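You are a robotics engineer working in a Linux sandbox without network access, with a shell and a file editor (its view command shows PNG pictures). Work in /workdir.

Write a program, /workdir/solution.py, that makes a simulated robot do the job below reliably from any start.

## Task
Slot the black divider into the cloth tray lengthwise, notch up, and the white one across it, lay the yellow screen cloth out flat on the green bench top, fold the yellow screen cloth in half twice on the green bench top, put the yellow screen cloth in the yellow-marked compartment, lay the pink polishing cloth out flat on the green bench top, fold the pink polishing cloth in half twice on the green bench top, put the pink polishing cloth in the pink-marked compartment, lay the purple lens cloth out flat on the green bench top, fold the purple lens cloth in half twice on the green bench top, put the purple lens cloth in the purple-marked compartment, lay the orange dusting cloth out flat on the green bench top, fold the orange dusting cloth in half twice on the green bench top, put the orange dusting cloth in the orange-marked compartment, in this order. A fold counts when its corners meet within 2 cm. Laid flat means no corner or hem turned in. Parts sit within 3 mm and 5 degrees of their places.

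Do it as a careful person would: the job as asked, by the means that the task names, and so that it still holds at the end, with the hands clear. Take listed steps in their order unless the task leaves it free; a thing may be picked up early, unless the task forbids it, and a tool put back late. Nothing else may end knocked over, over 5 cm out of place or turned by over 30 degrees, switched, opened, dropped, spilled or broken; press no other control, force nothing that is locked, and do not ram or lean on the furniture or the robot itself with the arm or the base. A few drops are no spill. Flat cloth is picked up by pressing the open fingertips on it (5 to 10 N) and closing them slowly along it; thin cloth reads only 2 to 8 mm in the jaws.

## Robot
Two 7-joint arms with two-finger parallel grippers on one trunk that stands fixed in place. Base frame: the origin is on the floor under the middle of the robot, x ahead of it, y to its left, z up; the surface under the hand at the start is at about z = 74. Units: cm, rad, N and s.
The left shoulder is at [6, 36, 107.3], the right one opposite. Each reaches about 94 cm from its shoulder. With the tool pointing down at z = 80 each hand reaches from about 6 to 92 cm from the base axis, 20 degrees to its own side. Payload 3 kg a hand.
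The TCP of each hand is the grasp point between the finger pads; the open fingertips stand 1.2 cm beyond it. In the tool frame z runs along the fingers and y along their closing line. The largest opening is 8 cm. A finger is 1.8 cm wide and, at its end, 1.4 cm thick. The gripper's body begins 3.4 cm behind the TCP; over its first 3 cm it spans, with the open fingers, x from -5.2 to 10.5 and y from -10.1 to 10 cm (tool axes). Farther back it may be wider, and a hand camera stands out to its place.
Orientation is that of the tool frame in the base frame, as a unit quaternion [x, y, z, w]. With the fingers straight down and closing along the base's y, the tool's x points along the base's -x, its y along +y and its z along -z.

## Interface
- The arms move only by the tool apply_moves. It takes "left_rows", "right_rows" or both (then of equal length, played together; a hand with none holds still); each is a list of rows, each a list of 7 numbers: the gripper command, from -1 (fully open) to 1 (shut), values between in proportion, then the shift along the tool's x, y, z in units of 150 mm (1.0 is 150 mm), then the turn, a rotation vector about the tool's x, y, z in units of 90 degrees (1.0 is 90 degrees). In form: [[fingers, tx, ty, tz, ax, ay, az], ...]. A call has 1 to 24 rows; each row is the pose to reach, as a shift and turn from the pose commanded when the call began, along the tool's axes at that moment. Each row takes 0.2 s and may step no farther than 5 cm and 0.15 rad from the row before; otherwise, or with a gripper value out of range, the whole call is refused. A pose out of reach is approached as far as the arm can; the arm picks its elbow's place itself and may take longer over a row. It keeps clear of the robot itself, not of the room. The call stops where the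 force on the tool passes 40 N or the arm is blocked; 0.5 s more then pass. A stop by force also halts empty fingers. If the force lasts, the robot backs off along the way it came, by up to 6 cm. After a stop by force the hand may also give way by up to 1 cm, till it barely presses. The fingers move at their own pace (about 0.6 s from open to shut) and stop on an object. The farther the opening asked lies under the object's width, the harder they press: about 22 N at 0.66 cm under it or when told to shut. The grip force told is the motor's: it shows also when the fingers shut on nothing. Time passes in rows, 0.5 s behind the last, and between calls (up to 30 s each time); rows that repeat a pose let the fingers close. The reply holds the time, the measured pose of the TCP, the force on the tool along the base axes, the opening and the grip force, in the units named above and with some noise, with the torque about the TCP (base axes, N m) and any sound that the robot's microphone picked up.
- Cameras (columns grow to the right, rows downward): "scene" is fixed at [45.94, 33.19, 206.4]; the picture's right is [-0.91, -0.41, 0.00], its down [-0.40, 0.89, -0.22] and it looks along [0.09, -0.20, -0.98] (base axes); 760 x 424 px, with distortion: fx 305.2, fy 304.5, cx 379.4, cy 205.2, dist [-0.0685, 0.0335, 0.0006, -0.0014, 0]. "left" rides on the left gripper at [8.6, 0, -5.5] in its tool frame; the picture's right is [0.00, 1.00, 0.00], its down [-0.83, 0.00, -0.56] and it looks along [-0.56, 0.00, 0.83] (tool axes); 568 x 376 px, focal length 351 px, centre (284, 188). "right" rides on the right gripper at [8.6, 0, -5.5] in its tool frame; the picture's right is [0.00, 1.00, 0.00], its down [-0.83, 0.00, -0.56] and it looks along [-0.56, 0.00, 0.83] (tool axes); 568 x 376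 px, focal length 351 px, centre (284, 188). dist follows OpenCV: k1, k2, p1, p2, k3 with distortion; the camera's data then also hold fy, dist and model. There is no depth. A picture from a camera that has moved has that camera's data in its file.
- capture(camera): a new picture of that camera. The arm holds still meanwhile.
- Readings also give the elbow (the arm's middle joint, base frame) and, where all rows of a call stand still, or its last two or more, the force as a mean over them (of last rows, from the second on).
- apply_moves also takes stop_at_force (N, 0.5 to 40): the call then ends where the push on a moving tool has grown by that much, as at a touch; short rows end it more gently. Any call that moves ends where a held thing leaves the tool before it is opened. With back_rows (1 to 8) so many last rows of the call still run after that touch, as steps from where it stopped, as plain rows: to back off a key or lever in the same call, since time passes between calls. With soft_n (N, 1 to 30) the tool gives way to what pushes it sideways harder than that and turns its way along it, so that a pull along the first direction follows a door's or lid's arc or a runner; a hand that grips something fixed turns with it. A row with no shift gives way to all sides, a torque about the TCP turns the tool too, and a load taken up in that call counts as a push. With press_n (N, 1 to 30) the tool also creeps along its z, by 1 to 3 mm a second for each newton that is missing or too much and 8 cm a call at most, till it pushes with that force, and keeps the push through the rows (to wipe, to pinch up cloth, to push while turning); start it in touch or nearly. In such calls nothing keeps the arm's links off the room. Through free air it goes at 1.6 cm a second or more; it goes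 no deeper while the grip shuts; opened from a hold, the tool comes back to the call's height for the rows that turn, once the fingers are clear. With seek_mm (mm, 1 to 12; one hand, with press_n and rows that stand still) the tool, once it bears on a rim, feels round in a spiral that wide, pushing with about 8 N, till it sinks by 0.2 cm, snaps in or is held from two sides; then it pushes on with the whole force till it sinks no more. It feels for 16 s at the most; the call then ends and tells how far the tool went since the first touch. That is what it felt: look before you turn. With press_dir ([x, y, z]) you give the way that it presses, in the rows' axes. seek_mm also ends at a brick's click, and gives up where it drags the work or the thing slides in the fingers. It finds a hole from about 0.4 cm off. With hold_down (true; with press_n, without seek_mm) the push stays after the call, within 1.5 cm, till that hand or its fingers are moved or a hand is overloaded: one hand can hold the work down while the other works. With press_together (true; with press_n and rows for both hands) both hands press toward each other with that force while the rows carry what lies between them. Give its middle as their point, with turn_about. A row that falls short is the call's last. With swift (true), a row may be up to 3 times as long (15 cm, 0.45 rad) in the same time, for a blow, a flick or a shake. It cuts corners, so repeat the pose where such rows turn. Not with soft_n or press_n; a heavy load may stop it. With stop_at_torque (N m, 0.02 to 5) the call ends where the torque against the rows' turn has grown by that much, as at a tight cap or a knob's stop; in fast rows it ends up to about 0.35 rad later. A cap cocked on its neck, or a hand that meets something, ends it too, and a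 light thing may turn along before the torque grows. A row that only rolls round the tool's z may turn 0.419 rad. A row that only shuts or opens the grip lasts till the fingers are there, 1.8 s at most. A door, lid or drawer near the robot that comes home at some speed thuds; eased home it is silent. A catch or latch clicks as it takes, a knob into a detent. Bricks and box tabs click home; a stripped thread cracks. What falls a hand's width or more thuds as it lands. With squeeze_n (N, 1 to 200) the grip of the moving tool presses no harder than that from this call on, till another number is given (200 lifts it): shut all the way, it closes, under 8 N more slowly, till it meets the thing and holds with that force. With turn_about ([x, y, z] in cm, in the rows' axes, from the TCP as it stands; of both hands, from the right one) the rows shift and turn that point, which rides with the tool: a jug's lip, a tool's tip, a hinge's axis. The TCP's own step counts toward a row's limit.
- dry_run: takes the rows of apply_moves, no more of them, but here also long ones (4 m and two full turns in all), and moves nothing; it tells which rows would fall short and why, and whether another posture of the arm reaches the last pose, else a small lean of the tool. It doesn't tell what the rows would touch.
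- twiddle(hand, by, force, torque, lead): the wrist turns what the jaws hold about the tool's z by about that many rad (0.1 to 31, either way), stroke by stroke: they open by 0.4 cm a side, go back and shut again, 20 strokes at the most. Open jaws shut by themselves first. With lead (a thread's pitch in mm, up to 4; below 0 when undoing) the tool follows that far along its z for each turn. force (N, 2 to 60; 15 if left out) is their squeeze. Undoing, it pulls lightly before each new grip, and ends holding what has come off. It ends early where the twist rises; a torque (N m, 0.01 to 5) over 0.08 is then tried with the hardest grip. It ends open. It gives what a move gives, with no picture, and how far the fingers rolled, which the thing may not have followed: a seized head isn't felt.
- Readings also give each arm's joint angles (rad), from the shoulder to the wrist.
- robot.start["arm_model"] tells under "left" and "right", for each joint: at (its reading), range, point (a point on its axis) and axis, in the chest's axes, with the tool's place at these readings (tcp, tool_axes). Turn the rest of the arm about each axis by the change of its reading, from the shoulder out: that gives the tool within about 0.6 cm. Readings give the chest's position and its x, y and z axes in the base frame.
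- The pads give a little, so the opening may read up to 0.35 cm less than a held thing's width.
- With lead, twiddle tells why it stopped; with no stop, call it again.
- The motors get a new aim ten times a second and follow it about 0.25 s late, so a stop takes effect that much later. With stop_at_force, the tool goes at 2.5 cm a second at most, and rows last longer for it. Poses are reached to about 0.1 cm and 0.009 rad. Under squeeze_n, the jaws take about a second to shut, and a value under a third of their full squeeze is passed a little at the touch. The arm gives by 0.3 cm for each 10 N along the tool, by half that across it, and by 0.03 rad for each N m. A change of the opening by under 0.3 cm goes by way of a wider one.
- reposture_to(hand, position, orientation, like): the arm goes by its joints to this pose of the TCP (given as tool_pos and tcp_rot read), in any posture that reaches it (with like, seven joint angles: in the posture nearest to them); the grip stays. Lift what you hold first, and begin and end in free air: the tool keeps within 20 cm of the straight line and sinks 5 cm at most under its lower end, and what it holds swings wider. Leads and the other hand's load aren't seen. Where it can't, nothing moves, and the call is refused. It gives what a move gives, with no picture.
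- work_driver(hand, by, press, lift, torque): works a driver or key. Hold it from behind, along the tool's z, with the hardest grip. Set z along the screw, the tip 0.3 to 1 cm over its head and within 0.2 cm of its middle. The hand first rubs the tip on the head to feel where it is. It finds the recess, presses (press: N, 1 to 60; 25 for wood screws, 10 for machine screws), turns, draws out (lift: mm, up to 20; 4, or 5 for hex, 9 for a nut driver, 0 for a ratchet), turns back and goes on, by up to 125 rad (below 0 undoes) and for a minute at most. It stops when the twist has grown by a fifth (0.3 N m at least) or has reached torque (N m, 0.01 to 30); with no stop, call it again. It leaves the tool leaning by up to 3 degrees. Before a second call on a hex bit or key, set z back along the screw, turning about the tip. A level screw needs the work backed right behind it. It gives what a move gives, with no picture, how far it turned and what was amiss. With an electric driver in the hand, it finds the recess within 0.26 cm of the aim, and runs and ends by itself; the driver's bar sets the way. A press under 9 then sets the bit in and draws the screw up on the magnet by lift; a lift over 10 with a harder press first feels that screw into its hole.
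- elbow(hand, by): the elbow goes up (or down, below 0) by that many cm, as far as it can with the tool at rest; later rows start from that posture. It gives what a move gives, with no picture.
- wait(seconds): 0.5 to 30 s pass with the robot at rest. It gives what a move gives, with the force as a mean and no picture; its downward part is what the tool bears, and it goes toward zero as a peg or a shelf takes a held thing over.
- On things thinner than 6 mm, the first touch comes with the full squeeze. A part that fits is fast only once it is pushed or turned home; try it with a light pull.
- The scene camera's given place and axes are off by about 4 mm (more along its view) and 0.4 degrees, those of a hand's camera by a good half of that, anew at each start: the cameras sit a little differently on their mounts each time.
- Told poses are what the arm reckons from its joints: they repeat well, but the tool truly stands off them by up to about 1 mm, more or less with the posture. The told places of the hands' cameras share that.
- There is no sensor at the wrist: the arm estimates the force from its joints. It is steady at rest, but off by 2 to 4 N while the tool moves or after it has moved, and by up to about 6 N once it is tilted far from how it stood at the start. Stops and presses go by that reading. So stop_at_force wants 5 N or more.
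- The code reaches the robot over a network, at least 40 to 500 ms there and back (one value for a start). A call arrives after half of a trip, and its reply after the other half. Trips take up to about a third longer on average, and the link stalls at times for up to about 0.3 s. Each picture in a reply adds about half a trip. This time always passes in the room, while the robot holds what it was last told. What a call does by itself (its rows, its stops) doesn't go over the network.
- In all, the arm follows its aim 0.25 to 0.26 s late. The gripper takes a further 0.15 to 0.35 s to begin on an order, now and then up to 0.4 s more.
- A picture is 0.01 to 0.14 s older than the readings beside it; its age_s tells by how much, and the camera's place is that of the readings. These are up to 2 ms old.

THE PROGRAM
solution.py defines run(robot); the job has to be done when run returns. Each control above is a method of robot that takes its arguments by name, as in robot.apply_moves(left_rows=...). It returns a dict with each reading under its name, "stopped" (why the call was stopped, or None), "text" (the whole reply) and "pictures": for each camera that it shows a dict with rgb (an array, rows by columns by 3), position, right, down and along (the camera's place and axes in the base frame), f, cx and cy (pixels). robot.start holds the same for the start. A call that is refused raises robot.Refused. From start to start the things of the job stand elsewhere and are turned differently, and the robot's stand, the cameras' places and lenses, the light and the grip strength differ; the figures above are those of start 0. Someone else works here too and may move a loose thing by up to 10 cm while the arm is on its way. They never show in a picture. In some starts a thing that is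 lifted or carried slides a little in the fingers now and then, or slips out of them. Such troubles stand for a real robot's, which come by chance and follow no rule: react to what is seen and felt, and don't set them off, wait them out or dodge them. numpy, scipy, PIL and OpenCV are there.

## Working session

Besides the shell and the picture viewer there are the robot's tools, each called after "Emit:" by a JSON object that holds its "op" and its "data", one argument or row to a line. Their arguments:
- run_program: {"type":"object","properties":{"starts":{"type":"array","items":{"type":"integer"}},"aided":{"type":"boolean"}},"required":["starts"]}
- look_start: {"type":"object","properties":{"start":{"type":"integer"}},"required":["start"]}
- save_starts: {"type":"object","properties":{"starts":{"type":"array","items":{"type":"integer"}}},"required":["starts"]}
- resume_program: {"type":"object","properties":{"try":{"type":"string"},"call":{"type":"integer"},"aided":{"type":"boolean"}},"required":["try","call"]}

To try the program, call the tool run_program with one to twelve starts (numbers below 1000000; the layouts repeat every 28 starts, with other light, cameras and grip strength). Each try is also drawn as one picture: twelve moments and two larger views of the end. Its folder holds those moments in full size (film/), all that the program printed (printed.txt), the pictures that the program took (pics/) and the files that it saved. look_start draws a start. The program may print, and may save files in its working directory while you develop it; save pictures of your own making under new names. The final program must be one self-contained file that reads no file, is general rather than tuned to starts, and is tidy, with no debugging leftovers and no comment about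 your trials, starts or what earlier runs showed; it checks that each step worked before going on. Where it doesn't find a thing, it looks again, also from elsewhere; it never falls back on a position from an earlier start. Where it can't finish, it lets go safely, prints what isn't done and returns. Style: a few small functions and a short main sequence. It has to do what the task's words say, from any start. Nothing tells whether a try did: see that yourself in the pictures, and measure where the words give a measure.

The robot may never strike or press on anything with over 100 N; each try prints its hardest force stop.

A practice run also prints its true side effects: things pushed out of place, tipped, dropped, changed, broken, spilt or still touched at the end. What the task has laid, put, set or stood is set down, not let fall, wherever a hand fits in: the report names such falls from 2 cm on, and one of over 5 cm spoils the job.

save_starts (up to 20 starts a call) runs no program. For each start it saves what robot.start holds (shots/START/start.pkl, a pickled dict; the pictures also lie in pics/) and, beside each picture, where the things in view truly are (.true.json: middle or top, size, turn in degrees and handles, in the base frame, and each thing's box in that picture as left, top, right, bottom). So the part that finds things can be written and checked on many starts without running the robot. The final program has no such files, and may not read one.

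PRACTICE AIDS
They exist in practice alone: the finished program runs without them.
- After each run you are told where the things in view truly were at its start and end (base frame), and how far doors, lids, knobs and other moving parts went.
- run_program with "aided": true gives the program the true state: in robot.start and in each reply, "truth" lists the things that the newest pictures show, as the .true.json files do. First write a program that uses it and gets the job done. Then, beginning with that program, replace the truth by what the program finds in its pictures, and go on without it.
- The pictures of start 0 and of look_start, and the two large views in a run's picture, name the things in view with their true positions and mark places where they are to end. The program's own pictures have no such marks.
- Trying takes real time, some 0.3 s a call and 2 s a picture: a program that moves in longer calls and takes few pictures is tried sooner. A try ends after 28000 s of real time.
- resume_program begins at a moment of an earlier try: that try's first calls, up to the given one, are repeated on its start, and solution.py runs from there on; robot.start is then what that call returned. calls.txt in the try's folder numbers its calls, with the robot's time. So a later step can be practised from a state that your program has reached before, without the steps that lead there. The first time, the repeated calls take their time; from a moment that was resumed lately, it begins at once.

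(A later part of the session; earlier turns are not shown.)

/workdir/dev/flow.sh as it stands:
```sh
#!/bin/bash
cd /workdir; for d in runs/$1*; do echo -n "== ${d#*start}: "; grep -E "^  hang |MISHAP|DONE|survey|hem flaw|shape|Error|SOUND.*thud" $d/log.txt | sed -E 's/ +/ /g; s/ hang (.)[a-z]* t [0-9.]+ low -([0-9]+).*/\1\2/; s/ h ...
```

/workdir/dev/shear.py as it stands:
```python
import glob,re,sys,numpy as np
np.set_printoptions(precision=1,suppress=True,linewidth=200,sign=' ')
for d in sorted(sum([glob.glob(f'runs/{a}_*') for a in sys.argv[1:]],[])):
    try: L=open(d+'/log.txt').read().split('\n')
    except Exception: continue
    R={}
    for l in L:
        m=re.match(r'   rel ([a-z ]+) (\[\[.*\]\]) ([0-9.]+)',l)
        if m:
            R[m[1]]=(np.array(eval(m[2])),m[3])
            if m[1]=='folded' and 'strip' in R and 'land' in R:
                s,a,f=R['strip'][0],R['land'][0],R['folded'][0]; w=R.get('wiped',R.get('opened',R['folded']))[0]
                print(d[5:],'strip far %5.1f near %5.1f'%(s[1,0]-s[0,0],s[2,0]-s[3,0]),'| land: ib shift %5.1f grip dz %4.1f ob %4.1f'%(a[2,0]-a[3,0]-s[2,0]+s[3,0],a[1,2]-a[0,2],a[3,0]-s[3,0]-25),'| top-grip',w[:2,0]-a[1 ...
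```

Emit:
{"op": "run_program", "data": {
  "starts": [191,192,193,194,195,196,197,198,199,200,203,204],
  "aided": true
}}

```text
start 191: the program ran to its end; ended at 883 s after 349 calls; force stops 0; side effects: none; picture: runs/126_start191/film.png
truly, at the start (base frame, cm): black divider middle [68.6, 12.9, 76.5], turned -97.0 degrees; white divider middle [73.8, 12.3, 76.5], turned -97.0 degrees; yellow screen cloth middle [35.2, 37.4, 75.7], its own corners [[38.9, 36.5, 74.1], [34.3, 45.1, 74.1], [31.3, 31.8, 74.6], [36.6, 26.1, 74.2]], 22% lying open; green bench top top [63.0, 12.5, 74.0], turned 90.0 degrees; yellow-marked compartment top [36.3, -12.8, 74.4], turned -90.0 degrees; pink polishing cloth middle [37.9, 61.6, 75.8], its own corners [[39.9, 54.9, 74.1], [32.4, 63.0, 74.1], [33.5, 73.5, 74.1], [42.5, 58.2, 74.2]], 38% lying open; pink-marked compartment top [53.7, -12.8, 74.4], turned -90.0 degrees; purple lens cloth middle [63.0, 55.3, 75.4], its own corners [[65.5, 59.5, 74.1], [59.5, 64.7, 74.1], [49.9, 58.1, 76.4], [61.7, 48.3, 74.1]], 42% lying open; orange dusting cloth middle [63.7, 31.3, 75.9], its own corners [[62.0, 25.8, 74.2], [56.3, 33.0, 74.1], [56.8, 41.4, 75.8], [75.5, 33.8, 74.2]], 38% lying open; orange-marked compartment top [53.7, -29.2, 74.4], turned -90.0 degrees; cloth tray middle [45.0, -21.0, 76.0], turned -90.0 degrees; divider stand middle [71.2, 12.6, 75.0], turned -97.0 degrees
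truly, at the end (base frame, cm): black divider middle [68.6, 12.9, 76.5], turned -97.0 degrees; white divider middle [73.8, 12.3, 76.5], turned -97.0 degrees; yellow screen cloth middle [35.9, -13.0, 75.0], its own corners [[42.4, -7.7, 74.7], [41.1, -7.8, 74.5], [41.2, -6.7, 75.1], [41.1, -6.9, 74.9]], 26% lying open; green bench top top [63.0, 12.5, 74.0], turned 90.0 degrees; yellow-marked compartment top [36.3, -12.8, 74.4], turned -90.0 degrees; pink polishing cloth middle [37.9, 61.6, 75.8], its own corners [[39.9, 54.9, 74.1], [32.4, 63.0, 74.1], [33.5, 73.5, 74.1], [42.5, 58.2, 74.2]], 38% lying open; pink-marked compartment top [53.7, -12.8, 74.4], turned -90.0 degrees; purple lens cloth middle [63.0, 55.3, 75.4], its own corners [[65.5, 59.5, 74.1], [59.5, 64.7, 74.1], [49.9, 58.1, 76.4], [61.7, 48.3, 74.1]], 42% lying open; purple-marked compartment top [36.3, -29.2, 74.4], turned -90.0 degrees; orange dusting cloth middle [81.5, 44.6, 76.1], its own corners [[81.5, 44.7, 74.1], [75.0, 45.9, 74.1], [76.1, 50.9, 74.1], [87.1, 45.2, 74.1]], 24% lying open; cloth tray middle [45.0, -21.0, 76.0], turned -90.0 degrees

start 192: the program ran to its end; ended at 789 s after 335 calls; force stops 0; side effects: none; picture: runs/126_start192/film.png
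truly, at the start (base frame, cm): black divider middle [68.1, -9.9, 76.5], turned -79.0 degrees; white divider middle [73.3, -8.9, 76.5], turned -79.0 degrees; yellow screen cloth middle [35.2, 27.4, 75.7], its own corners [[38.9, 26.5, 74.1], [34.3, 35.1, 74.1], [31.3, 21.8, 74.6], [36.6, 16.1, 74.2]], 22% lying open; green bench top top [63.0, 2.5, 74.0], turned 90.0 degrees; yellow-marked compartment top [36.3, -22.8, 74.4], turned -90.0 degrees; pink polishing cloth middle [37.8, 51.6, 75.8], its own corners [[39.9, 44.9, 74.1], [32.3, 53.0, 74.1], [33.4, 63.5, 74.1], [42.4, 48.2, 74.2]], 38% lying open; pink-marked compartment top [53.7, -22.8, 74.4], turned -90.0 degrees; purple lens cloth middle [59.9, 45.9, 75.5], its own corners [[62.0, 49.1, 74.1], [55.5, 55.3, 74.1], [46.9, 47.2, 75.3], [59.0, 36.9, 74.1]], 42% lying open; purple-marked compartment top [36.3, -39.2, 74.4], turned -90.0 degrees; orange dusting cloth middle [66.9, 26.9, 76.0], its own corners [[65.7, 20.2, 75.0], [60.2, 25.7, 74.1], [66.6, 27.9, 78.9], [78.1, 28.1, 74.1]], 32% lying open; orange-marked compartment top [53.7, -39.2, 74.4], turned -90.0 degrees; cloth tray middle [45.0, -31.0, 76.0], turned -90.0 degrees; divider stand middle [70.7, -9.4, 75.0], turned -79.0 degrees; black test plug middle [68.4, -67.7, 74.5], turned -90.0 degrees
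truly, at the end (base frame, cm): black divider middle [68.1, -9.9, 76.5], turned -79.0 degrees; white divider middle [73.3, -8.9, 76.5], turned -79.0 degrees; yellow screen cloth middle [36.1, -22.8, 74.9], its own corners [[41.4, -16.1, 75.2], [40.5, -17.3, 74.5], [42.1, -17.0, 74.5], [41.7, -16.4, 74.8]], 27% lying open; green bench top top [63.0, 2.5, 74.0], turned 90.0 degrees; yellow-marked compartment top [36.3, -22.8, 74.4], turned -90.0 degrees; pink polishing cloth middle [37.8, 51.6, 75.8], its own corners [[39.9, 44.9, 74.1], [32.3, 53.0, 74.1], [33.4, 63.5, 74.1], [42.4, 48.2, 74.2]], 38% lying open; pink-marked compartment top [53.7, -22.8, 74.4], turned -90.0 degrees; purple lens cloth middle [59.9, 45.9, 75.5], its own corners [[62.0, 49.1, 74.1], [55.5, 55.3, 74.1], [46.9, 47.2, 75.3], [59.0, 36.9, 74.1]], 42% lying open; purple-marked compartment top [36.3, -39.2, 74.4], turned -90.0 degrees; orange dusting cloth middle [79.4, 34.2, 75.8], its own corners [[79.9, 29.1, 74.1], [73.2, 33.6, 74.1], [80.9, 40.9, 74.1], [84.6, 36.4, 74.3]], 22% lying open; orange-marked compartment top [53.7, -39.2, 74.4], turned -90.0 degrees; cloth tray middle [45.0, -31.0, 76.0], turned -90.0 degrees; divider stand middle [70.7, -9.4, 75.0], turned -79.0 degrees

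start 193: the program ran to its end; ended at 947 s after 393 calls; force stops 2, the hardest at 40 N; side effects: none; picture: runs/126_start193/film.png
truly, at the start (base frame, cm): black divider middle [69.1, -3.5, 76.5], turned -91.0 degrees; white divider middle [74.3, -3.6, 76.5], turned -91.0 degrees; yellow screen cloth middle [35.2, 27.4, 75.7], its own corners [[38.9, 26.5, 74.1], [34.3, 35.1, 74.1], [31.3, 21.8, 74.6], [36.6, 16.1, 74.2]], 22% lying open; green bench top top [63.0, 2.5, 74.0], turned 90.0 degrees; yellow-marked compartment top [36.3, -22.8, 74.4], turned -90.0 degrees; pink polishing cloth middle [37.8, 51.6, 75.8], its own corners [[39.9, 44.9, 74.1], [32.3, 53.0, 74.1], [33.4, 63.5, 74.1], [42.4, 48.2, 74.2]], 38% lying open; pink-marked compartment top [53.7, -22.8, 74.4], turned -90.0 degrees; purple lens cloth middle [56.2, 54.2, 75.6], its own corners [[57.8, 57.1, 74.1], [52.7, 64.0, 74.1], [48.9, 60.4, 74.1], [54.3, 48.3, 74.1]], 33% lying open; purple-marked compartment top [36.3, -39.2, 74.4], turned -90.0 degrees; orange dusting cloth middle [68.8, 25.0, 75.8], its own corners [[66.6, 17.8, 74.3], [62.3, 23.6, 74.1], [66.9, 23.4, 78.7], [80.5, 28.2, 74.1]], 28% lying open; orange-marked compartment top [53.7, -39.2, 74.4], turned -90.0 degrees; cloth tray middle [45.0, -31.0, 76.0], turned -90.0 degrees; divider stand middle [71.7, -3.6, 75.0], turned -91.0 degrees
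truly, at the end (base frame, cm): black divider middle [69.1, -3.5, 76.5], turned -91.0 degrees; white divider middle [74.3, -3.6, 76.5], turned -91.0 degrees; yellow screen cloth middle [35.8, -23.3, 74.9], its own corners [[41.0, -17.5, 74.5], [40.6, -17.3, 75.4], [42.4, -17.9, 75.0], [41.1, -17.3, 75.2]], 27% lying open; green bench top top [63.0, 2.5, 74.0], turned 90.0 degrees; pink polishing cloth middle [45.8, 6.2, 74.2], its own corners [[33.0, 18.7, 74.2], [58.0, 18.4, 74.6], [58.5, -6.8, 74.1], [33.2, -5.3, 74.3]], 98% lying open; purple lens cloth middle [56.2, 54.2, 75.6], its own corners [[57.8, 57.1, 74.1], [52.7, 64.0, 74.1], [48.9, 60.4, 74.1], [54.3, 48.3, 74.1]], 33% lying open; purple-marked compartment top [36.3, -39.2, 74.4], turned -90.0 degrees; orange dusting cloth middle [80.6, 34.5, 75.9], its own corners [[80.4, 29.2, 74.1], [74.5, 31.4, 74.1], [80.3, 35.3, 76.9], [85.7, 33.9, 74.1]], 24% lying open; orange-marked compartment top [53.7, -39.2, 74.4], turned -90.0 degrees; divider stand middle [71.7, -3.6, 75.0], turned -91.0 degrees; cloth tray middle [45.0, -31.0, 76.0], turned -90.0 degrees

start 194: the program ran to its end; ended at 935 s after 356 calls; force stops 0; side effects: none; picture: runs/126_start194/film.png
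truly, at the start (base frame, cm): black divider middle [67.8, -5.3, 76.5], turned -95.0 degrees; white divider middle [72.9, -5.8, 76.5], turned -95.0 degrees; yellow screen cloth middle [35.2, 27.4, 75.7], its own corners [[38.9, 26.5, 74.1], [34.3, 35.1, 74.1], [31.3, 21.8, 74.6], [36.6, 16.1, 74.2]], 22% lying open; green bench top top [63.0, 2.5, 74.0], turned 90.0 degrees; yellow-marked compartment top [36.3, -22.8, 74.4], turned -90.0 degrees; pink polishing cloth middle [37.9, 51.6, 75.8], its own corners [[39.9, 44.9, 74.1], [32.4, 53.0, 74.1], [33.5, 63.5, 74.1], [42.5, 48.2, 74.2]], 38% lying open; pink-marked compartment top [53.7, -22.8, 74.4], turned -90.0 degrees; purple lens cloth middle [62.4, 49.9, 75.5], its own corners [[65.1, 54.2, 74.1], [59.7, 60.7, 74.1], [48.7, 51.1, 74.9], [61.7, 44.7, 75.1]], 44% lying open; purple-marked compartment top [36.3, -39.2, 74.4], turned -90.0 degrees; orange dusting cloth middle [64.0, 29.9, 75.7], its own corners [[61.6, 23.9, 74.1], [55.1, 28.9, 74.1], [54.9, 35.6, 74.6], [76.1, 35.3, 74.1]], 40% lying open; orange-marked compartment top [53.7, -39.2, 74.4], turned -90.0 degrees; cloth tray middle [45.0, -31.0, 76.0], turned -90.0 degrees; divider stand middle [70.4, -5.5, 75.0], turned -95.0 degrees
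truly, at the end (base frame, cm): black divider middle [67.8, -5.3, 76.5], turned -95.0 degrees; white divider middle [72.9, -5.8, 76.5], turned -95.0 degrees; yellow screen cloth middle [35.6, -22.9, 74.9], its own corners [[41.3, -16.1, 75.0], [41.0, -18.5, 74.5], [40.4, -17.6, 74.6], [39.6, -17.4, 74.5]], 29% lying open; green bench top top [63.0, 2.5, 74.0], turned 90.0 degrees; yellow-marked compartment top [36.3, -22.8, 74.4], turned -90.0 degrees; pink polishing cloth middle [28.8, 12.8, 74.5], its own corners [[22.1, 8.7, 74.1], [21.6, 9.4, 75.2], [21.8, 9.5, 74.4], [22.0, 8.8, 74.3]], 28% lying open; pink-marked compartment top [53.7, -22.8, 74.4], turned -90.0 degrees; purple lens cloth middle [62.4, 49.9, 75.5], its own corners [[65.1, 54.2, 74.1], [59.7, 60.7, 74.1], [48.7, 51.1, 74.9], [61.7, 44.7, 75.1]], 44% lying open; purple-marked compartment top [36.3, -39.2, 74.4], turned -90.0 degrees; orange dusting cloth middle [81.9, 35.6, 76.3], its own corners [[79.9, 32.7, 74.3], [72.7, 36.8, 74.1], [79.8, 32.5, 74.1], [86.4, 39.0, 74.1]], 22% lying open; orange-marked compartment top [53.7, -39.2, 74.4], turned -90.0 degrees; black lead middle [56.9, -71.7, 74.3]; black test plug middle [68.4, -67.7, 74.5], turned -90.0 degrees; black test plug middle [68.4, -75.8, 74.5], turned -90.0 degrees; cloth tray middle [45.0, -31.0, 76.0], turned -90.0 degrees; red lead middle [56.9, -87.7, 74.3]

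start 195: the program ran to its end; ended at 943 s after 360 calls; force stops 1, the hardest at 40 N; side effects: none; picture: runs/126_start195/film.png
truly, at the start (base frame, cm): black divider middle [67.5, 3.9, 76.5], turned -91.0 degrees; white divider middle [72.7, 3.8, 76.5], turned -91.0 degrees; yellow screen cloth middle [35.2, 37.4, 75.7], its own corners [[38.9, 36.5, 74.1], [34.3, 45.1, 74.1], [31.3, 31.8, 74.6], [36.6, 26.1, 74.2]], 22% lying open; green bench top top [63.0, 12.5, 74.0], turned 90.0 degrees; yellow-marked compartment top [36.3, -12.8, 74.4], turned -90.0 degrees; pink polishing cloth middle [37.9, 61.6, 75.8], its own corners [[39.9, 54.9, 74.1], [32.4, 63.0, 74.1], [33.5, 73.5, 74.1], [42.5, 58.2, 74.2]], 38% lying open; pink-marked compartment top [53.7, -12.8, 74.4], turned -90.0 degrees; purple lens cloth middle [64.8, 57.0, 75.8], its own corners [[66.8, 60.0, 74.1], [62.8, 66.6, 74.3], [52.3, 60.7, 74.7], [62.9, 50.2, 74.1]], 34% lying open; purple-marked compartment top [36.3, -29.2, 74.4], turned -90.0 degrees; orange dusting cloth middle [62.4, 39.1, 75.7], its own corners [[58.1, 32.5, 74.2], [55.2, 39.7, 74.2], [63.8, 39.4, 77.3], [74.0, 38.3, 74.1]], 31% lying open; orange-marked compartment top [53.7, -29.2, 74.4], turned -90.0 degrees; cloth tray middle [45.0, -21.0, 76.0], turned -90.0 degrees; divider stand middle [70.1, 3.9, 75.0], turned -91.0 degrees
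truly, at the end (base frame, cm): black divider middle [67.5, 3.9, 76.5], turned -91.0 degrees; white divider middle [72.7, 3.8, 76.5], turned -91.0 degrees; yellow screen cloth middle [45.8, 16.9, 74.2], its own corners [[32.6, 5.3, 75.1], [55.1, 5.0, 74.1], [59.6, 28.3, 74.1], [34.6, 30.5, 74.9]], 99% lying open; green bench top top [63.0, 12.5, 74.0], turned 90.0 degrees; pink polishing cloth middle [37.9, 61.6, 75.8], its own corners [[39.9, 54.9, 74.1], [32.4, 63.0, 74.1], [33.5, 73.5, 74.1], [42.5, 58.2, 74.2]], 38% lying open; purple lens cloth middle [64.8, 57.0, 75.8], its own corners [[66.8, 60.0, 74.1], [62.8, 66.6, 74.3], [52.3, 60.7, 74.7], [62.9, 50.2, 74.1]], 34% lying open; purple-marked compartment top [36.3, -29.2, 74.4], turned -90.0 degrees; orange dusting cloth middle [82.3, 45.0, 75.6], its own corners [[79.5, 38.9, 74.1], [76.1, 47.5, 74.3], [80.9, 48.6, 74.1], [90.6, 45.2, 74.2]], 27% lying open; orange-marked compartment top [53.7, -29.2, 74.4], turned -90.0 degrees; divider stand middle [70.1, 3.9, 75.0], turned -91.0 degrees; cloth tray middle [45.0, -21.0, 76.0], turned -90.0 degrees

start 196: the program ran to its end; ended at 968 s after 409 calls; force stops 0; side effects: none; picture: runs/126_start196/film.png
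truly, at the start (base frame, cm): black divider middle [67.7, -9.7, 76.5], turned -82.0 degrees; white divider middle [72.9, -9.0, 76.5], turned -82.0 degrees; yellow screen cloth middle [35.2, 27.4, 75.7], its own corners [[38.9, 26.5, 74.1], [34.3, 35.1, 74.1], [31.3, 21.8, 74.6], [36.6, 16.1, 74.2]], 22% lying open; green bench top top [63.0, 2.5, 74.0], turned 90.0 degrees; yellow-marked compartment top [36.3, -22.8, 74.4], turned -90.0 degrees; pink polishing cloth middle [37.9, 51.6, 75.8], its own corners [[39.9, 44.9, 74.1], [32.4, 53.0, 74.1], [33.5, 63.5, 74.1], [42.5, 48.2, 74.2]], 38% lying open; pink-marked compartment top [53.7, -22.8, 74.4], turned -90.0 degrees; purple lens cloth middle [61.0, 49.8, 75.4], its own corners [[62.9, 53.8, 74.1], [56.7, 59.9, 74.1], [47.9, 46.8, 76.1], [59.7, 43.5, 74.1]], 40% lying open; purple-marked compartment top [36.3, -39.2, 74.4], turned -90.0 degrees; orange dusting cloth middle [63.4, 23.1, 75.5], its own corners [[59.5, 16.4, 74.1], [54.3, 22.7, 74.1], [57.8, 34.3, 74.2], [76.5, 25.1, 74.1]], 42% lying open; orange-marked compartment top [53.7, -39.2, 74.4], turned -90.0 degrees; cloth tray middle [45.0, -31.0, 76.0], turned -90.0 degrees; divider stand middle [70.3, -9.3, 75.0], turned -82.0 degrees
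truly, at the end (base frame, cm): black divider middle [67.7, -9.7, 76.5], turned -82.0 degrees; white divider middle [72.9, -9.0, 76.5], turned -82.0 degrees; yellow screen cloth middle [35.6, -23.1, 74.9], its own corners [[42.4, -17.6, 74.7], [39.9, -17.0, 76.4], [40.4, -17.4, 74.8], [40.9, -19.6, 74.5]], 28% lying open; green bench top top [63.0, 2.5, 74.0], turned 90.0 degrees; yellow-marked compartment top [36.3, -22.8, 74.4], turned -90.0 degrees; pink polishing cloth middle [37.9, 51.6, 75.8], its own corners [[39.9, 44.9, 74.1], [32.4, 53.0, 74.1], [33.5, 63.5, 74.1], [42.5, 48.2, 74.2]], 38% lying open; pink-marked compartment top [53.7, -22.8, 74.4], turned -90.0 degrees; purple lens cloth middle [61.0, 49.8, 75.4], its own corners [[62.9, 53.8, 74.1], [56.7, 59.9, 74.1], [47.9, 46.8, 76.1], [59.7, 43.5, 74.1]], 40% lying open; purple-marked compartment top [36.3, -39.2, 74.4], turned -90.0 degrees; orange dusting cloth middle [82.8, 34.6, 76.1], its own corners [[76.2, 29.5, 74.4], [73.7, 34.5, 74.1], [79.6, 37.7, 74.2], [88.5, 35.5, 74.1]], 29% lying open; orange-marked compartment top [53.7, -39.2, 74.4], turned -90.0 degrees; cloth tray middle [45.0, -31.0, 76.0], turned -90.0 degrees; divider stand middle [70.3, -9.3, 75.0], turned -82.0 degrees

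start 197: the program ran to its end; ended at 944 s after 402 calls; force stops 0; side effects: none; picture: runs/126_start197/film.png
truly, at the start (base frame, cm): black divider middle [68.5, -10.6, 76.5], turned -100.0 degrees; white divider middle [73.6, -11.5, 76.5], turned -100.0 degrees; yellow screen cloth middle [35.2, 27.4, 75.7], its own corners [[38.9, 26.5, 74.1], [34.3, 35.1, 74.1], [31.3, 21.8, 74.6], [36.6, 16.1, 74.2]], 22% lying open; green bench top top [63.0, 2.5, 74.0], turned 90.0 degrees; yellow-marked compartment top [36.3, -22.8, 74.4], turned -90.0 degrees; pink polishing cloth middle [37.9, 51.6, 75.8], its own corners [[39.9, 44.9, 74.1], [32.4, 53.0, 74.1], [33.5, 63.5, 74.1], [42.5, 48.2, 74.2]], 38% lying open; pink-marked compartment top [53.7, -22.8, 74.4], turned -90.0 degrees; purple lens cloth middle [60.5, 53.3, 75.7], its own corners [[62.2, 56.0, 74.1], [56.0, 61.4, 74.3], [48.4, 55.0, 74.1], [61.7, 44.2, 74.1]], 38% lying open; purple-marked compartment top [36.3, -39.2, 74.4], turned -90.0 degrees; orange dusting cloth middle [62.9, 28.4, 75.9], its own corners [[59.0, 22.2, 74.1], [55.3, 27.8, 74.1], [54.7, 37.2, 74.4], [73.9, 32.8, 74.1]], 37% lying open; orange-marked compartment top [53.7, -39.2, 74.4], turned -90.0 degrees; cloth tray middle [45.0, -31.0, 76.0], turned -90.0 degrees; divider stand middle [71.0, -11.1, 75.0], turned -100.0 degrees
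truly, at the end (base frame, cm): black divider middle [68.5, -10.6, 76.5], turned -100.0 degrees; white divider middle [73.6, -11.5, 76.5], turned -100.0 degrees; yellow screen cloth middle [35.4, -24.6, 76.2], its own corners [[41.9, -18.1, 74.9], [32.2, -26.9, 74.5], [40.7, -17.3, 76.0], [41.6, -17.9, 74.9]], 25% lying open; green bench top top [63.0, 2.5, 74.0], turned 90.0 degrees; yellow-marked compartment top [36.3, -22.8, 74.4], turned -90.0 degrees; pink polishing cloth middle [37.9, 51.6, 75.8], its own corners [[39.9, 44.9, 74.1], [32.4, 53.0, 74.1], [33.5, 63.5, 74.1], [42.5, 48.2, 74.2]], 38% lying open; pink-marked compartment top [53.7, -22.8, 74.4], turned -90.0 degrees; purple lens cloth middle [60.5, 53.3, 75.7], its own corners [[62.2, 56.0, 74.1], [56.0, 61.4, 74.3], [48.4, 55.0, 74.1], [61.7, 44.2, 74.1]], 38% lying open; purple-marked compartment top [36.3, -39.2, 74.4], turned -90.0 degrees; orange dusting cloth middle [81.2, 35.8, 76.1], its own corners [[77.0, 31.6, 74.1], [72.0, 33.6, 74.1], [77.6, 34.6, 74.1], [88.9, 39.8, 74.1]], 24% lying open; orange-marked compartment top [53.7, -39.2, 74.4], turned -90.0 degrees; black lead middle [56.9, -71.7, 74.3]; black test plug middle [68.4, -67.7, 74.5], turned -90.0 degrees; black test plug middle [68.4, -75.8, 74.5], turned -90.0 degrees; cloth tray middle [45.0, -31.0, 76.0], turned -90.0 degrees; red lead middle [56.9, -87.7, 74.3]

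start 198: the program ran to its end; ended at 923 s after 376 calls; force stops 0; side effects: none; picture: runs/126_start198/film.png
truly, at the start (base frame, cm): black divider middle [68.7, 4.4, 76.5], turned -81.0 degrees; white divider middle [73.9, 5.2, 76.5], turned -81.0 degrees; yellow screen cloth middle [35.2, 32.4, 75.7], its own corners [[38.9, 31.5, 74.1], [34.3, 40.1, 74.1], [31.3, 26.8, 74.6], [36.6, 21.1, 74.2]], 22% lying open; green bench top top [63.0, 7.5, 74.0], turned 90.0 degrees; yellow-marked compartment top [36.3, -17.8, 74.4], turned -90.0 degrees; pink polishing cloth middle [37.8, 56.6, 75.8], its own corners [[39.9, 49.9, 74.1], [32.3, 58.0, 74.1], [33.4, 68.5, 74.1], [42.4, 53.2, 74.2]], 38% lying open; pink-marked compartment top [53.7, -17.8, 74.4], turned -90.0 degrees; purple lens cloth middle [63.6, 51.2, 75.4], its own corners [[65.6, 55.2, 74.1], [59.1, 60.9, 74.1], [49.9, 49.3, 75.3], [62.9, 44.6, 74.1]], 42% lying open; purple-marked compartment top [36.3, -34.2, 74.4], turned -90.0 degrees; orange dusting cloth middle [68.3, 30.2, 76.0], its own corners [[66.9, 23.7, 76.5], [60.1, 28.6, 74.2], [67.2, 26.9, 77.9], [78.1, 30.9, 74.1]], 24% lying open; orange-marked compartment top [53.7, -34.2, 74.4], turned -90.0 degrees; cloth tray middle [45.0, -26.0, 76.0], turned -90.0 degrees; divider stand middle [71.3, 4.8, 75.0], turned -81.0 degrees
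truly, at the end (base frame, cm): black divider middle [68.7, 4.4, 76.5], turned -81.0 degrees; white divider middle [73.9, 5.2, 76.5], turned -81.0 degrees; yellow screen cloth middle [46.0, 11.1, 74.2], its own corners [[59.2, 23.1, 74.5], [57.6, -2.1, 74.4], [33.2, -1.0, 75.3], [33.9, 24.1, 74.2]], 99% lying open; green bench top top [63.0, 7.5, 74.0], turned 90.0 degrees; pink polishing cloth middle [37.8, 56.6, 75.8], its own corners [[39.9, 49.9, 74.1], [32.3, 58.0, 74.1], [33.4, 68.5, 74.1], [42.4, 53.2, 74.2]], 38% lying open; purple lens cloth middle [63.6, 51.2, 75.4], its own corners [[65.6, 55.2, 74.1], [59.1, 60.9, 74.1], [49.9, 49.3, 75.3], [62.9, 44.6, 74.1]], 42% lying open; orange dusting cloth middle [80.9, 38.1, 76.0], its own corners [[79.2, 34.5, 74.1], [73.0, 35.4, 74.1], [79.5, 36.0, 78.5], [83.6, 37.5, 74.1]], 23% lying open; orange-marked compartment top [53.7, -34.2, 74.4], turned -90.0 degrees; divider stand middle [71.3, 4.8, 75.0], turned -81.0 degrees; cloth tray middle [45.0, -26.0, 76.0], turned -90.0 degrees

start 199: the program ran to its end; ended at 844 s after 359 calls; force stops 0; side effects: none; picture: runs/126_start199/film.png
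truly, at the start (base frame, cm): black divider middle [67.9, -8.5, 76.5], turned -89.0 degrees; white divider middle [73.1, -8.3, 76.5], turned -89.0 degrees; yellow screen cloth middle [35.2, 27.4, 75.7], its own corners [[38.9, 26.5, 74.1], [34.3, 35.1, 74.1], [31.3, 21.8, 74.6], [36.6, 16.1, 74.2]], 22% lying open; yellow-marked compartment top [36.3, -22.8, 74.4], turned -90.0 degrees; pink polishing cloth middle [37.8, 51.6, 75.8], its own corners [[39.9, 44.9, 74.1], [32.3, 53.0, 74.1], [33.4, 63.5, 74.1], [42.4, 48.2, 74.2]], 38% lying open; pink-marked compartment top [53.7, -22.8, 74.4], turned -90.0 degrees; purple lens cloth middle [60.7, 52.6, 76.0], its own corners [[60.5, 53.0, 74.5], [56.7, 59.7, 74.1], [48.8, 48.2, 74.1], [64.5, 42.7, 74.1]], 39% lying open; purple-marked compartment top [36.3, -39.2, 74.4], turned -90.0 degrees; orange dusting cloth middle [60.5, 26.4, 76.0], its own corners [[59.0, 19.7, 74.1], [53.0, 26.0, 74.1], [51.5, 34.6, 74.8], [72.0, 30.4, 74.1]], 38% lying open; orange-marked compartment top [53.7, -39.2, 74.4], turned -90.0 degrees; cloth tray middle [45.0, -31.0, 76.0], turned -90.0 degrees; divider stand middle [70.5, -8.4, 75.0], turned -89.0 degrees
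truly, at the end (base frame, cm): black divider middle [67.9, -8.5, 76.5], turned -89.0 degrees; white divider middle [73.1, -8.3, 76.5], turned -89.0 degrees; yellow screen cloth middle [37.0, -22.4, 74.9], its own corners [[42.4, -15.1, 75.7], [43.0, -17.1, 74.5], [41.2, -16.8, 74.6], [40.9, -16.9, 74.5]], 29% lying open; green bench top top [63.0, 2.5, 74.0], turned 90.0 degrees; yellow-marked compartment top [36.3, -22.8, 74.4], turned -90.0 degrees; pink polishing cloth middle [53.4, -23.0, 74.9], its own corners [[58.0, -17.4, 74.5], [58.9, -16.4, 75.1], [59.8, -16.8, 74.5], [58.2, -17.1, 74.7]], 27% lying open; pink-marked compartment top [53.7, -22.8, 74.4], turned -90.0 degrees; purple lens cloth middle [60.7, 52.6, 76.0], its own corners [[60.5, 53.0, 74.5], [56.7, 59.7, 74.1], [48.8, 48.2, 74.1], [64.5, 42.7, 74.1]], 39% lying open; purple-marked compartment top [36.3, -39.2, 74.4], turned -90.0 degrees; orange dusting cloth middle [81.9, 35.1, 76.2], its own corners [[79.7, 31.1, 74.4], [75.3, 37.7, 74.1], [78.0, 33.2, 74.1], [86.3, 37.1, 74.1]], 21% lying open; orange-marked compartment top [53.7, -39.2, 74.4], turned -90.0 degrees; cloth tray middle [45.0, -31.0, 76.0], turned -90.0 degrees; divider stand middle [70.5, -8.4, 75.0], turned -89.0 degrees

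start 200: the program ran to its end; ended at 988 s after 414 calls; force stops 0; side effects: none; picture: runs/126_start200/film.png
truly, at the start (base frame, cm): black divider middle [68.6, 5.7, 76.5], turned -80.0 degrees; white divider middle [73.8, 6.6, 76.5], turned -80.0 degrees; yellow screen cloth middle [35.2, 27.4, 75.7], its own corners [[38.9, 26.5, 74.1], [34.3, 35.1, 74.1], [31.3, 21.8, 74.6], [36.6, 16.1, 74.2]], 22% lying open; green bench top top [63.0, 2.5, 74.0], turned 90.0 degrees; yellow-marked compartment top [36.3, -22.8, 74.4], turned -90.0 degrees; pink polishing cloth middle [37.8, 51.6, 75.8], its own corners [[39.9, 44.9, 74.1], [32.3, 53.0, 74.1], [33.4, 63.5, 74.1], [42.4, 48.2, 74.2]], 38% lying open; pink-marked compartment top [53.7, -22.8, 74.4], turned -90.0 degrees; purple lens cloth middle [59.2, 52.7, 75.5], its own corners [[61.9, 57.5, 74.1], [56.0, 63.1, 74.1], [49.4, 58.6, 75.8], [58.7, 49.1, 74.1]], 38% lying open; orange dusting cloth middle [64.5, 19.1, 77.4], its own corners [[62.5, 12.9, 74.9], [57.1, 19.4, 74.1], [61.9, 18.4, 78.7], [74.6, 16.9, 77.0]], 23% lying open; orange-marked compartment top [53.7, -39.2, 74.4], turned -90.0 degrees; divider stand middle [71.2, 6.1, 75.0], turned -80.0 degrees; cloth tray middle [45.0, -31.0, 76.0], turned -90.0 degrees
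truly, at the end (base frame, cm): black divider middle [68.6, 5.7, 76.5], turned -80.0 degrees; white divider middle [73.8, 6.6, 76.5], turned -80.0 degrees; yellow screen cloth middle [36.3, -23.4, 74.8], its own corners [[41.3, -17.3, 74.6], [41.6, -17.7, 75.5], [41.9, -17.6, 75.4], [40.9, -16.9, 75.5]], 27% lying open; green bench top top [63.0, 2.5, 74.0], turned 90.0 degrees; yellow-marked compartment top [36.3, -22.8, 74.4], turned -90.0 degrees; pink polishing cloth middle [46.8, 8.0, 74.8], its own corners [[54.6, 11.2, 74.6], [42.1, 22.2, 74.2], [59.6, 9.9, 74.5], [45.4, -8.1, 74.2]], 51% lying open; pink-marked compartment top [53.7, -22.8, 74.4], turned -90.0 degrees; purple lens cloth middle [59.2, 52.7, 75.5], its own corners [[61.9, 57.5, 74.1], [56.0, 63.1, 74.1], [49.4, 58.6, 75.8], [58.7, 49.1, 74.1]], 38% lying open; purple-marked compartment top [36.3, -39.2, 74.4], turned -90.0 degrees; orange dusting cloth middle [83.5, 35.5, 75.8], its own corners [[79.0, 30.8, 74.1], [78.6, 34.1, 74.2], [75.6, 40.3, 74.2], [86.6, 34.4, 74.1]], 25% lying open; orange-marked compartment top [53.7, -39.2, 74.4], turned -90.0 degrees; cloth tray middle [45.0, -31.0, 76.0], turned -90.0 degrees; divider stand middle [71.2, 6.1, 75.0], turned -80.0 degrees

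start 203: the program ran to its end; ended at 796 s after 322 calls; force stops 0; side effects: none; picture: runs/126_start203/film.png
truly, at the start (base frame, cm): black divider middle [69.5, -14.5, 76.5], turned -73.0 degrees; white divider middle [74.5, -13.0, 76.5], turned -73.0 degrees; yellow screen cloth middle [35.2, 17.4, 75.7], its own corners [[38.9, 16.5, 74.1], [34.3, 25.1, 74.1], [31.3, 11.8, 74.6], [36.6, 6.1, 74.2]], 22% lying open; green bench top top [63.0, -7.5, 74.0], turned 90.0 degrees; yellow-marked compartment top [36.3, -32.8, 74.4], turned -90.0 degrees; pink polishing cloth middle [37.9, 41.6, 75.8], its own corners [[39.9, 34.9, 74.1], [32.4, 43.0, 74.1], [33.5, 53.5, 74.1], [42.5, 38.2, 74.2]], 38% lying open; pink-marked compartment top [53.7, -32.8, 74.4], turned -90.0 degrees; purple lens cloth middle [59.8, 45.9, 76.4], its own corners [[62.0, 47.2, 74.1], [56.0, 52.1, 74.1], [51.5, 52.6, 74.1], [59.9, 38.8, 74.3]], 25% lying open; purple-marked compartment top [36.3, -49.2, 74.4], turned -90.0 degrees; orange dusting cloth middle [65.0, 13.2, 75.7], its own corners [[63.7, 7.3, 74.1], [56.7, 11.0, 74.1], [55.0, 19.9, 75.3], [77.3, 18.3, 74.1]], 41% lying open; orange-marked compartment top [53.7, -49.2, 74.4], turned -90.0 degrees; cloth tray middle [45.0, -41.0, 76.0], turned -90.0 degrees; divider stand middle [72.0, -13.8, 75.0], turned -73.0 degrees
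truly, at the end (base frame, cm): black divider middle [69.5, -14.5, 76.5], turned -73.0 degrees; white divider middle [74.5, -13.0, 76.5], turned -73.0 degrees; yellow screen cloth middle [45.7, 1.6, 75.9], its own corners [[45.8, 2.8, 74.3], [47.7, 4.7, 74.1], [45.5, 9.1, 74.1], [46.7, 1.5, 74.1]], 22% lying open; green bench top top [63.0, -7.5, 74.0], turned 90.0 degrees; yellow-marked compartment top [36.3, -32.8, 74.4], turned -90.0 degrees; pink polishing cloth middle [37.9, 41.6, 75.8], its own corners [[39.9, 34.9, 74.1], [32.4, 43.0, 74.1], [33.5, 53.5, 74.1], [42.5, 38.2, 74.2]], 38% lying open; pink-marked compartment top [53.7, -32.8, 74.4], turned -90.0 degrees; purple lens cloth middle [59.8, 45.9, 76.4], its own corners [[62.0, 47.2, 74.1], [56.0, 52.1, 74.1], [51.5, 52.6, 74.1], [59.9, 38.8, 74.3]], 25% lying open; purple-marked compartment top [36.3, -49.2, 74.4], turned -90.0 degrees; orange dusting cloth middle [78.9, 26.2, 76.3], its own corners [[80.3, 24.6, 74.1], [72.3, 21.3, 74.1], [73.6, 29.3, 74.1], [86.9, 33.7, 74.1]], 22% lying open; orange-marked compartment top [53.7, -49.2, 74.4], turned -90.0 degrees; cloth tray middle [45.0, -41.0, 76.0], turned -90.0 degrees; black lead middle [56.9, -81.7, 74.3]; black test plug middle [68.4, -77.7, 74.5], turned -90.0 degrees

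start 204: the program ran to its end; ended at 968 s after 388 calls; force stops 0; side effects: cl yellow is still touched; picture: runs/126_start204/film.png
truly, at the start (base frame, cm): black divider middle [67.5, -9.4, 76.5], turned -81.0 degrees; white divider middle [72.6, -8.6, 76.5], turned -81.0 degrees; yellow screen cloth middle [35.2, 17.4, 75.7], its own corners [[38.9, 16.5, 74.1], [34.3, 25.1, 74.1], [31.3, 11.8, 74.6], [36.6, 6.1, 74.2]], 22% lying open; green bench top top [63.0, -7.5, 74.0], turned 90.0 degrees; pink polishing cloth middle [37.8, 41.6, 75.8], its own corners [[39.9, 34.9, 74.1], [32.4, 43.0, 74.1], [33.5, 53.5, 74.1], [42.5, 38.2, 74.2]], 38% lying open; pink-marked compartment top [53.7, -32.8, 74.4], turned -90.0 degrees; purple lens cloth middle [63.9, 36.4, 75.4], its own corners [[66.7, 40.6, 74.1], [60.8, 47.6, 74.1], [50.8, 36.5, 74.8], [63.3, 30.4, 74.1]], 45% lying open; orange dusting cloth middle [64.0, 14.7, 75.7], its own corners [[60.4, 7.8, 74.2], [55.9, 14.6, 74.1], [61.3, 15.4, 76.6], [76.2, 17.7, 74.1]], 35% lying open; orange-marked compartment top [53.7, -49.2, 74.4], turned -90.0 degrees; cloth tray middle [45.0, -41.0, 76.0], turned -90.0 degrees; divider stand middle [70.0, -9.0, 75.0], turned -81.0 degrees
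truly, at the end (base frame, cm): black divider middle [67.5, -9.4, 76.5], turned -81.0 degrees; white divider middle [72.6, -8.6, 76.5], turned -81.0 degrees; yellow screen cloth middle [47.7, 1.8, 75.7], its own corners [[38.5, -13.2, 74.2], [57.8, -4.5, 74.9], [51.1, 19.1, 77.0], [52.6, 3.1, 74.8]], 56% lying open; green bench top top [63.0, -7.5, 74.0], turned 90.0 degrees; yellow-marked compartment top [36.3, -32.8, 74.4], turned -90.0 degrees; pink polishing cloth middle [37.8, 41.6, 75.8], its own corners [[39.9, 34.9, 74.1], [32.4, 43.0, 74.1], [33.5, 53.5, 74.1], [42.5, 38.2, 74.2]], 38% lying open; pink-marked compartment top [53.7, -32.8, 74.4], turned -90.0 degrees; purple lens cloth middle [63.9, 36.4, 75.4], its own corners [[66.7, 40.6, 74.1], [60.8, 47.6, 74.1], [50.8, 36.5, 74.8], [63.3, 30.4, 74.1]], 45% lying open; purple-marked compartment top [36.3, -49.2, 74.4], turned -90.0 degrees; orange dusting cloth middle [79.1, 24.5, 76.2], its own corners [[76.5, 17.1, 74.6], [70.4, 19.2, 74.1], [75.1, 23.2, 74.1], [85.2, 26.4, 74.1]], 24% lying open; orange-marked compartment top [53.7, -49.2, 74.4], turned -90.0 degrees; cloth tray middle [45.0, -41.0, 76.0], turned -90.0 degrees; divider stand middle [70.0, -9.0, 75.0], turned -81.0 degrees
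```

```bash
cd /workdir; bash dev/flow.sh 126 | sed -E 's/ lay@([0-9]+) a([0-9]+) d[0-9.]+/ @\1a\2/g; s/  +/ /g'; python3 dev/shear.py 126 | cut -c5-
```

```text
== 191: h16.5 l25 r31 @194a298 h5.0 @234a583 @275a606 b1.19r0.88 h14.0 l16 r29 @384a361 h16.2 l19 r26 l30 @521a320 h5.7 @560a605 @606a620 b1.14r0.82 h0.7 @647a610 @691a613 b0.12r0.20 f1@742 a319 d25.3 b0.69r0.61 f2@812 a164 d1.2 f2@827 a164 d1.2 b0.28r0.29 f2@834 a164 d1.2 in@883 a166 d1.6 b0.98r0.66 DONE yellow 883.0 
== 192: h16.6 l29 @136a233 h6.8 @190a592 @231a616 b0.29r0.46 f1@278 a316 d25.9 b0.37r0.43 f2@347 a165 d2.6 f2@363 a165 d2.7 b0.96r0.75 MISHAP 363.0 the second fold is uneven h13.7 l15 r31 @471a268 h1.7 @522a548 h0.5 @560a626 @603a634 b0.29r0.18 f1@646 a316 d25.1 b0.35r0.47 f2@715 a158 d1.6 f2@730 a160 d1.3 b0.48r0.38 f2@738 a160 d1.3 in@788 a159 d1.7 b0.89r0.72 DONE yellow 788.4 
== 193: h16.7 l29 @128a226 h6.6 @167a596 @210a616 b0.21r0.31 f1@250 a295 d25.7 b1.94r2.01 MISHAP 250.5 the first fold is uneven h9.6 MISHAP 277.8 stopped in row 11 (left hand): the force on the tool pas h10.3 MISHAP 319.1 stopped in row 5 (right hand): the force on the tool pas h49.6 l13 r21 l22 r31 @500a374 h4.0 @539a606 @579a624 b0.17r0.26 f1@631 a310 d25.1 b0.33r0.23 f2@696 a163 d1.6 f2@711 a164 d1.5 b0.66r0.56 f2@718 a164 d1.5 in@765 a164 d1.9 b0.79r0.60 DONE yellow 765.2 h65.2 l14 r31 @870a321 h5.9 @911a577 return survey(rig, site, colour) File "solution.py", line 1472, in survey 
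== 194: h16.7 l28 r31 @183a314 h5.1 @226a596 @270a604 b0.35r0.28 f1@320 a322 d25.6 b0.47r0.44 f2@407 a171 d2.2 f2@425 a172 d2.2 b0.87r0.61 f2@434 a172 d2.2 in@487 a176 d2.5 b1.02r0.73 DONE yellow 487.5 h64.8 l13 r30 @611a351 h4.4 @655a588 @697a605 b1.09r0.76 h1.3 @738a614 @782a623 b0.22r0.18 f1@835 a326 d25.2 b0.47r0.34 f2@909 a166 d1.2 f2@927 a168 d1.4 MISHAP 927.1 the pink cloth lies rumpled 
== 195: h16.6 l30 @151a243 h8.5 @193a607 @236a613 b0.19r0.33 f1@291 a308 d25.4 b0.67r0.57 MISHAP 384.8 the cloth is not in the fingers h12.8 l23 r29 r29 @533a265 h6.8 @573a347 h9.9 @619a449 h7.9 MISHAP 650.3 stopped in row 3 (right hand): the force on the tool pas h7.3 @702a470 h7.1 @743a584 @785a617 b1.35r1.02 h3.3 @820a578 @865a606 b1.25r0.91 h2.8 @904a584 return survey(rig, site, colour) File "solution.py", line 1472, in survey 
== 196: h16.2 l27 r31 @164a269 h4.1 @204a627 @244a627 b0.15r0.21 f1@305 a315 d25.3 b0.36r0.28 f2@371 a167 d3.1 f2@385 a168 d3.1 b0.63r0.47 f2@392 a167 d3.1 in@439 a174 d14.8 b1.83r1.21 MISHAP 439.0 the cloth does not lie folded in its compartment h24.8 l28 r29 @553a313 h19.9 l20 r32 @658a420 h9.7 @697a541 h3.9 @735a620 @778a633 b0.36r0.30 f1@827 a310 d25.6 b0.88r0.76 f2@895 a167 d3.4 f2@910 a167 d3.3 b0.75r0.62 f2@918 a168 d3.3 in@967 a169 d3.4 b0.67r0.56 DONE yellow 967.4 
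== 197: h16.8 l29 @135a262 h5.3 @175a600 @216a620 b0.31r0.53 f1@259 a307 d25.9 b0.37r0.29 f2@326 a157 d1.4 f2@340 a159 d1.3 b0.44r0.33 f2@347 a159 d1.3 in@393 a163 d11.8 MISHAP 393.8 the yellow cloth lies rumpled h26.9 l10 r31 @512a346 h1.7 @551a584 @591a608 b1.21r0.89 h5.5 @628a608 @669a625 b0.92r0.63 h1.0 @719a616 @760a622 b0.33r0.28 f1@805 a302 d25. b0.55r0.48 f2@870 a157 d3.8 f2@884 a156 d3.8 b0.33r0.25 f2@891 a156 d3.8 in@937 a164 d13.1 b2.08r1.16 MISHAP 937.5 the cloth does not lie folded in its compartment 
== 198: h16.7 l26 r31 @163a389 h28.6 l26 r30 @259a264 h5.9 @299a609 @339a620 b0.26r0.24 f1@382 a311 d25. b0.36r0.26 MISHAP 497.6 the cloth is not in the fingers h15.0 l25 r30 @607a287 h1.4 @646a593 @687a621 b0.21r0.36 f1@730 a302 d26.5 b2.26r2.38 MISHAP 730.3 the first fold is uneven h18.2 l25 r30 @848a274 h3.6 @887a594 return survey(rig, site, colour) File "solution.py", line 1472, in survey 
== 199: h16.6 l30 @140a250 h6.2 @180a609 @222a624 b0.26r0.22 f1@264 a307 d25. b0.51r0.46 f2@331 a160 d1.7 f2@346 a162 d1.8 b0.66r0.52 f2@353 a162 d1.8 in@402 a172 d2.6 b1.31r0.95 DONE yellow 402.3 h66.1 l17 r24 l24 r31 @574a353 h1.3 @616a611 @658a620 b0.17r0.36 f1@705 a306 d25.1 b0.24r0.20 f2@772 a159 d1.2 f2@788 a159 d1.3 b0.44r0.30 f2@796 a159 d1.3 in@844 a160 d1.9 b0.66r0.50 DONE pink 844.0 
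== 200: h16.6 l27 r31 @174a350 h28.7 l27 r32 r32 @314a371 h27.6 l25 r28 l32 @434a380 h2.9 @477a568 @518a610 b0.63r0.66 f1@565 a314 d25.6 b0.31r0.34 f2@636 a159 d1.4 f2@651 a161 d1.7 b0.72r0.55 f2@660 a161 d1.7 in@709 a165 d1.2 b0.80r0.63 DONE yellow 709.1 h64.7 l18 r30 @806a295 h2.7 @847a437 h11.8 l24 r28 l30 outline = survey(rig, site, colour) File "solution.py", line 1472, in survey 
== 203: h16.7 l15 r28 l32 @223a355 h13.4 l24 r26 l27 r30 @400a308 h11.8 l24 r25 l26 r30 @575a369 h1.9 @627a616 @670a630 b0.29r0.31 MISHAP 722.1 stopped in row 3 (left hand): the arm was blocked (forea h9.5 MISHAP 780.0 the cloth is not in the fingers 
== 204: h16.8 l15 r26 l30 @197a299 h24.4 l17 r30 @300a363 h14.2 l28 r29 @411a318 h7.9 @451a589 @494a611 b1.49r1.03 h0.6 @534a603 @575a614 b0.45r0.38 f1@627 a319 d25.2 b0.29r0.48 f2@698 a165 d2.7 f2@715 a166 d2.9 MISHAP 715.2 the yellow cloth lies rumpled h13.9 l14 r23 l33 @866a426 h25.6 l17 r30 outline = survey(rig, site, colour) File "solution.py", line 1472, in survey 
start191 strip far  -0.5 near  -0.9 | land: ib shift   0.3 grip dz  0.0 ob  0.3 | top-grip [-1.7 -1.8] [-2.6 -2.3] | side [ 0.1 -0.1  0.2] 1.2
start192 strip far   2.2 near   1.6 | land: ib shift  -0.8 grip dz  1.2 ob  1.3 | top-grip [-0.1 -3.6] [-1.9 -3.7] | side [ 0.4  1.1 -0.3] 2.7
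start192 strip far   0.2 near   0.3 | land: ib shift  -1.5 grip dz  0.7 ob  0.3 | top-grip [-1.6 -2.9] [-2.7 -2.8] | side [ 0.   0.1  0.5] 1.3
start193 strip far   0.1 near   0.5 | land: ib shift  -0.2 grip dz -0.1 ob  0.2 | top-grip [-1.3 -2.9] [-2.3 -3.7] | side [ 0.3  0.6  0. ] 1.5
start194 strip far  -1.1 near  -0.6 | land: ib shift  -0.1 grip dz  0.4 ob  0.8 | top-grip [-1.4 -3.7] [-2.6 -3.9] | side [-0.5  0.2  0.3] 2.2
start196 strip far  -0.5 near   2.1 | land: ib shift   0.6 grip dz  0.1 ob -0.3 | top-grip [-1.1 -1.6] [-1.4 -1.9] | side [-0.7 -0.6  1.2] 3.1
start196 strip far   2.0 near   0.8 | land: ib shift  -1.9 grip dz  1.1 ob  1.5 | top-grip [ 0.2 -3.2] [-1.7 -3.6] | side [ 0.2  0.6  1.7] 3.3
start197 strip far   0.6 near   1.3 | land: ib shift  -1.5 grip dz  0.2 ob  1.1 | top-grip [-0.7 -3. ] [-2.5 -3.5] | side [ 0.   0.7  0.3] 1.3
start197 strip far  -0.2 near  -2.1 | land: ib shift  -0.2 grip dz  1.2 ob  0.0 | top-grip [-1.  -2.8] [-2.3 -3. ] | side [-2.8 -2.3 -2.9] 3.8
start199 strip far  -0.3 near   0.0 | land: ib shift  -0.5 grip dz  0.1 ob -0.1 | top-grip [-1.6 -3.8] [-3. -4.] | side [-0.1  0.5  0. ] 1.8
start199 strip far   0.0 near   0.3 | land: ib shift  -0.1 grip dz -0.1 ob  0.0 | top-grip [-1.8 -2.8] [-3.1 -3.6] | side [-0.1  0.1  0. ] 1.3
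start200 strip far   0.5 near   1.7 | land: ib shift  -1.0 grip dz -0.1 ob  1.2 | top-grip [-1.9 -1.9] [-2.8 -2.5] | side [ 1.2  0.8  0. ] 1.7
```

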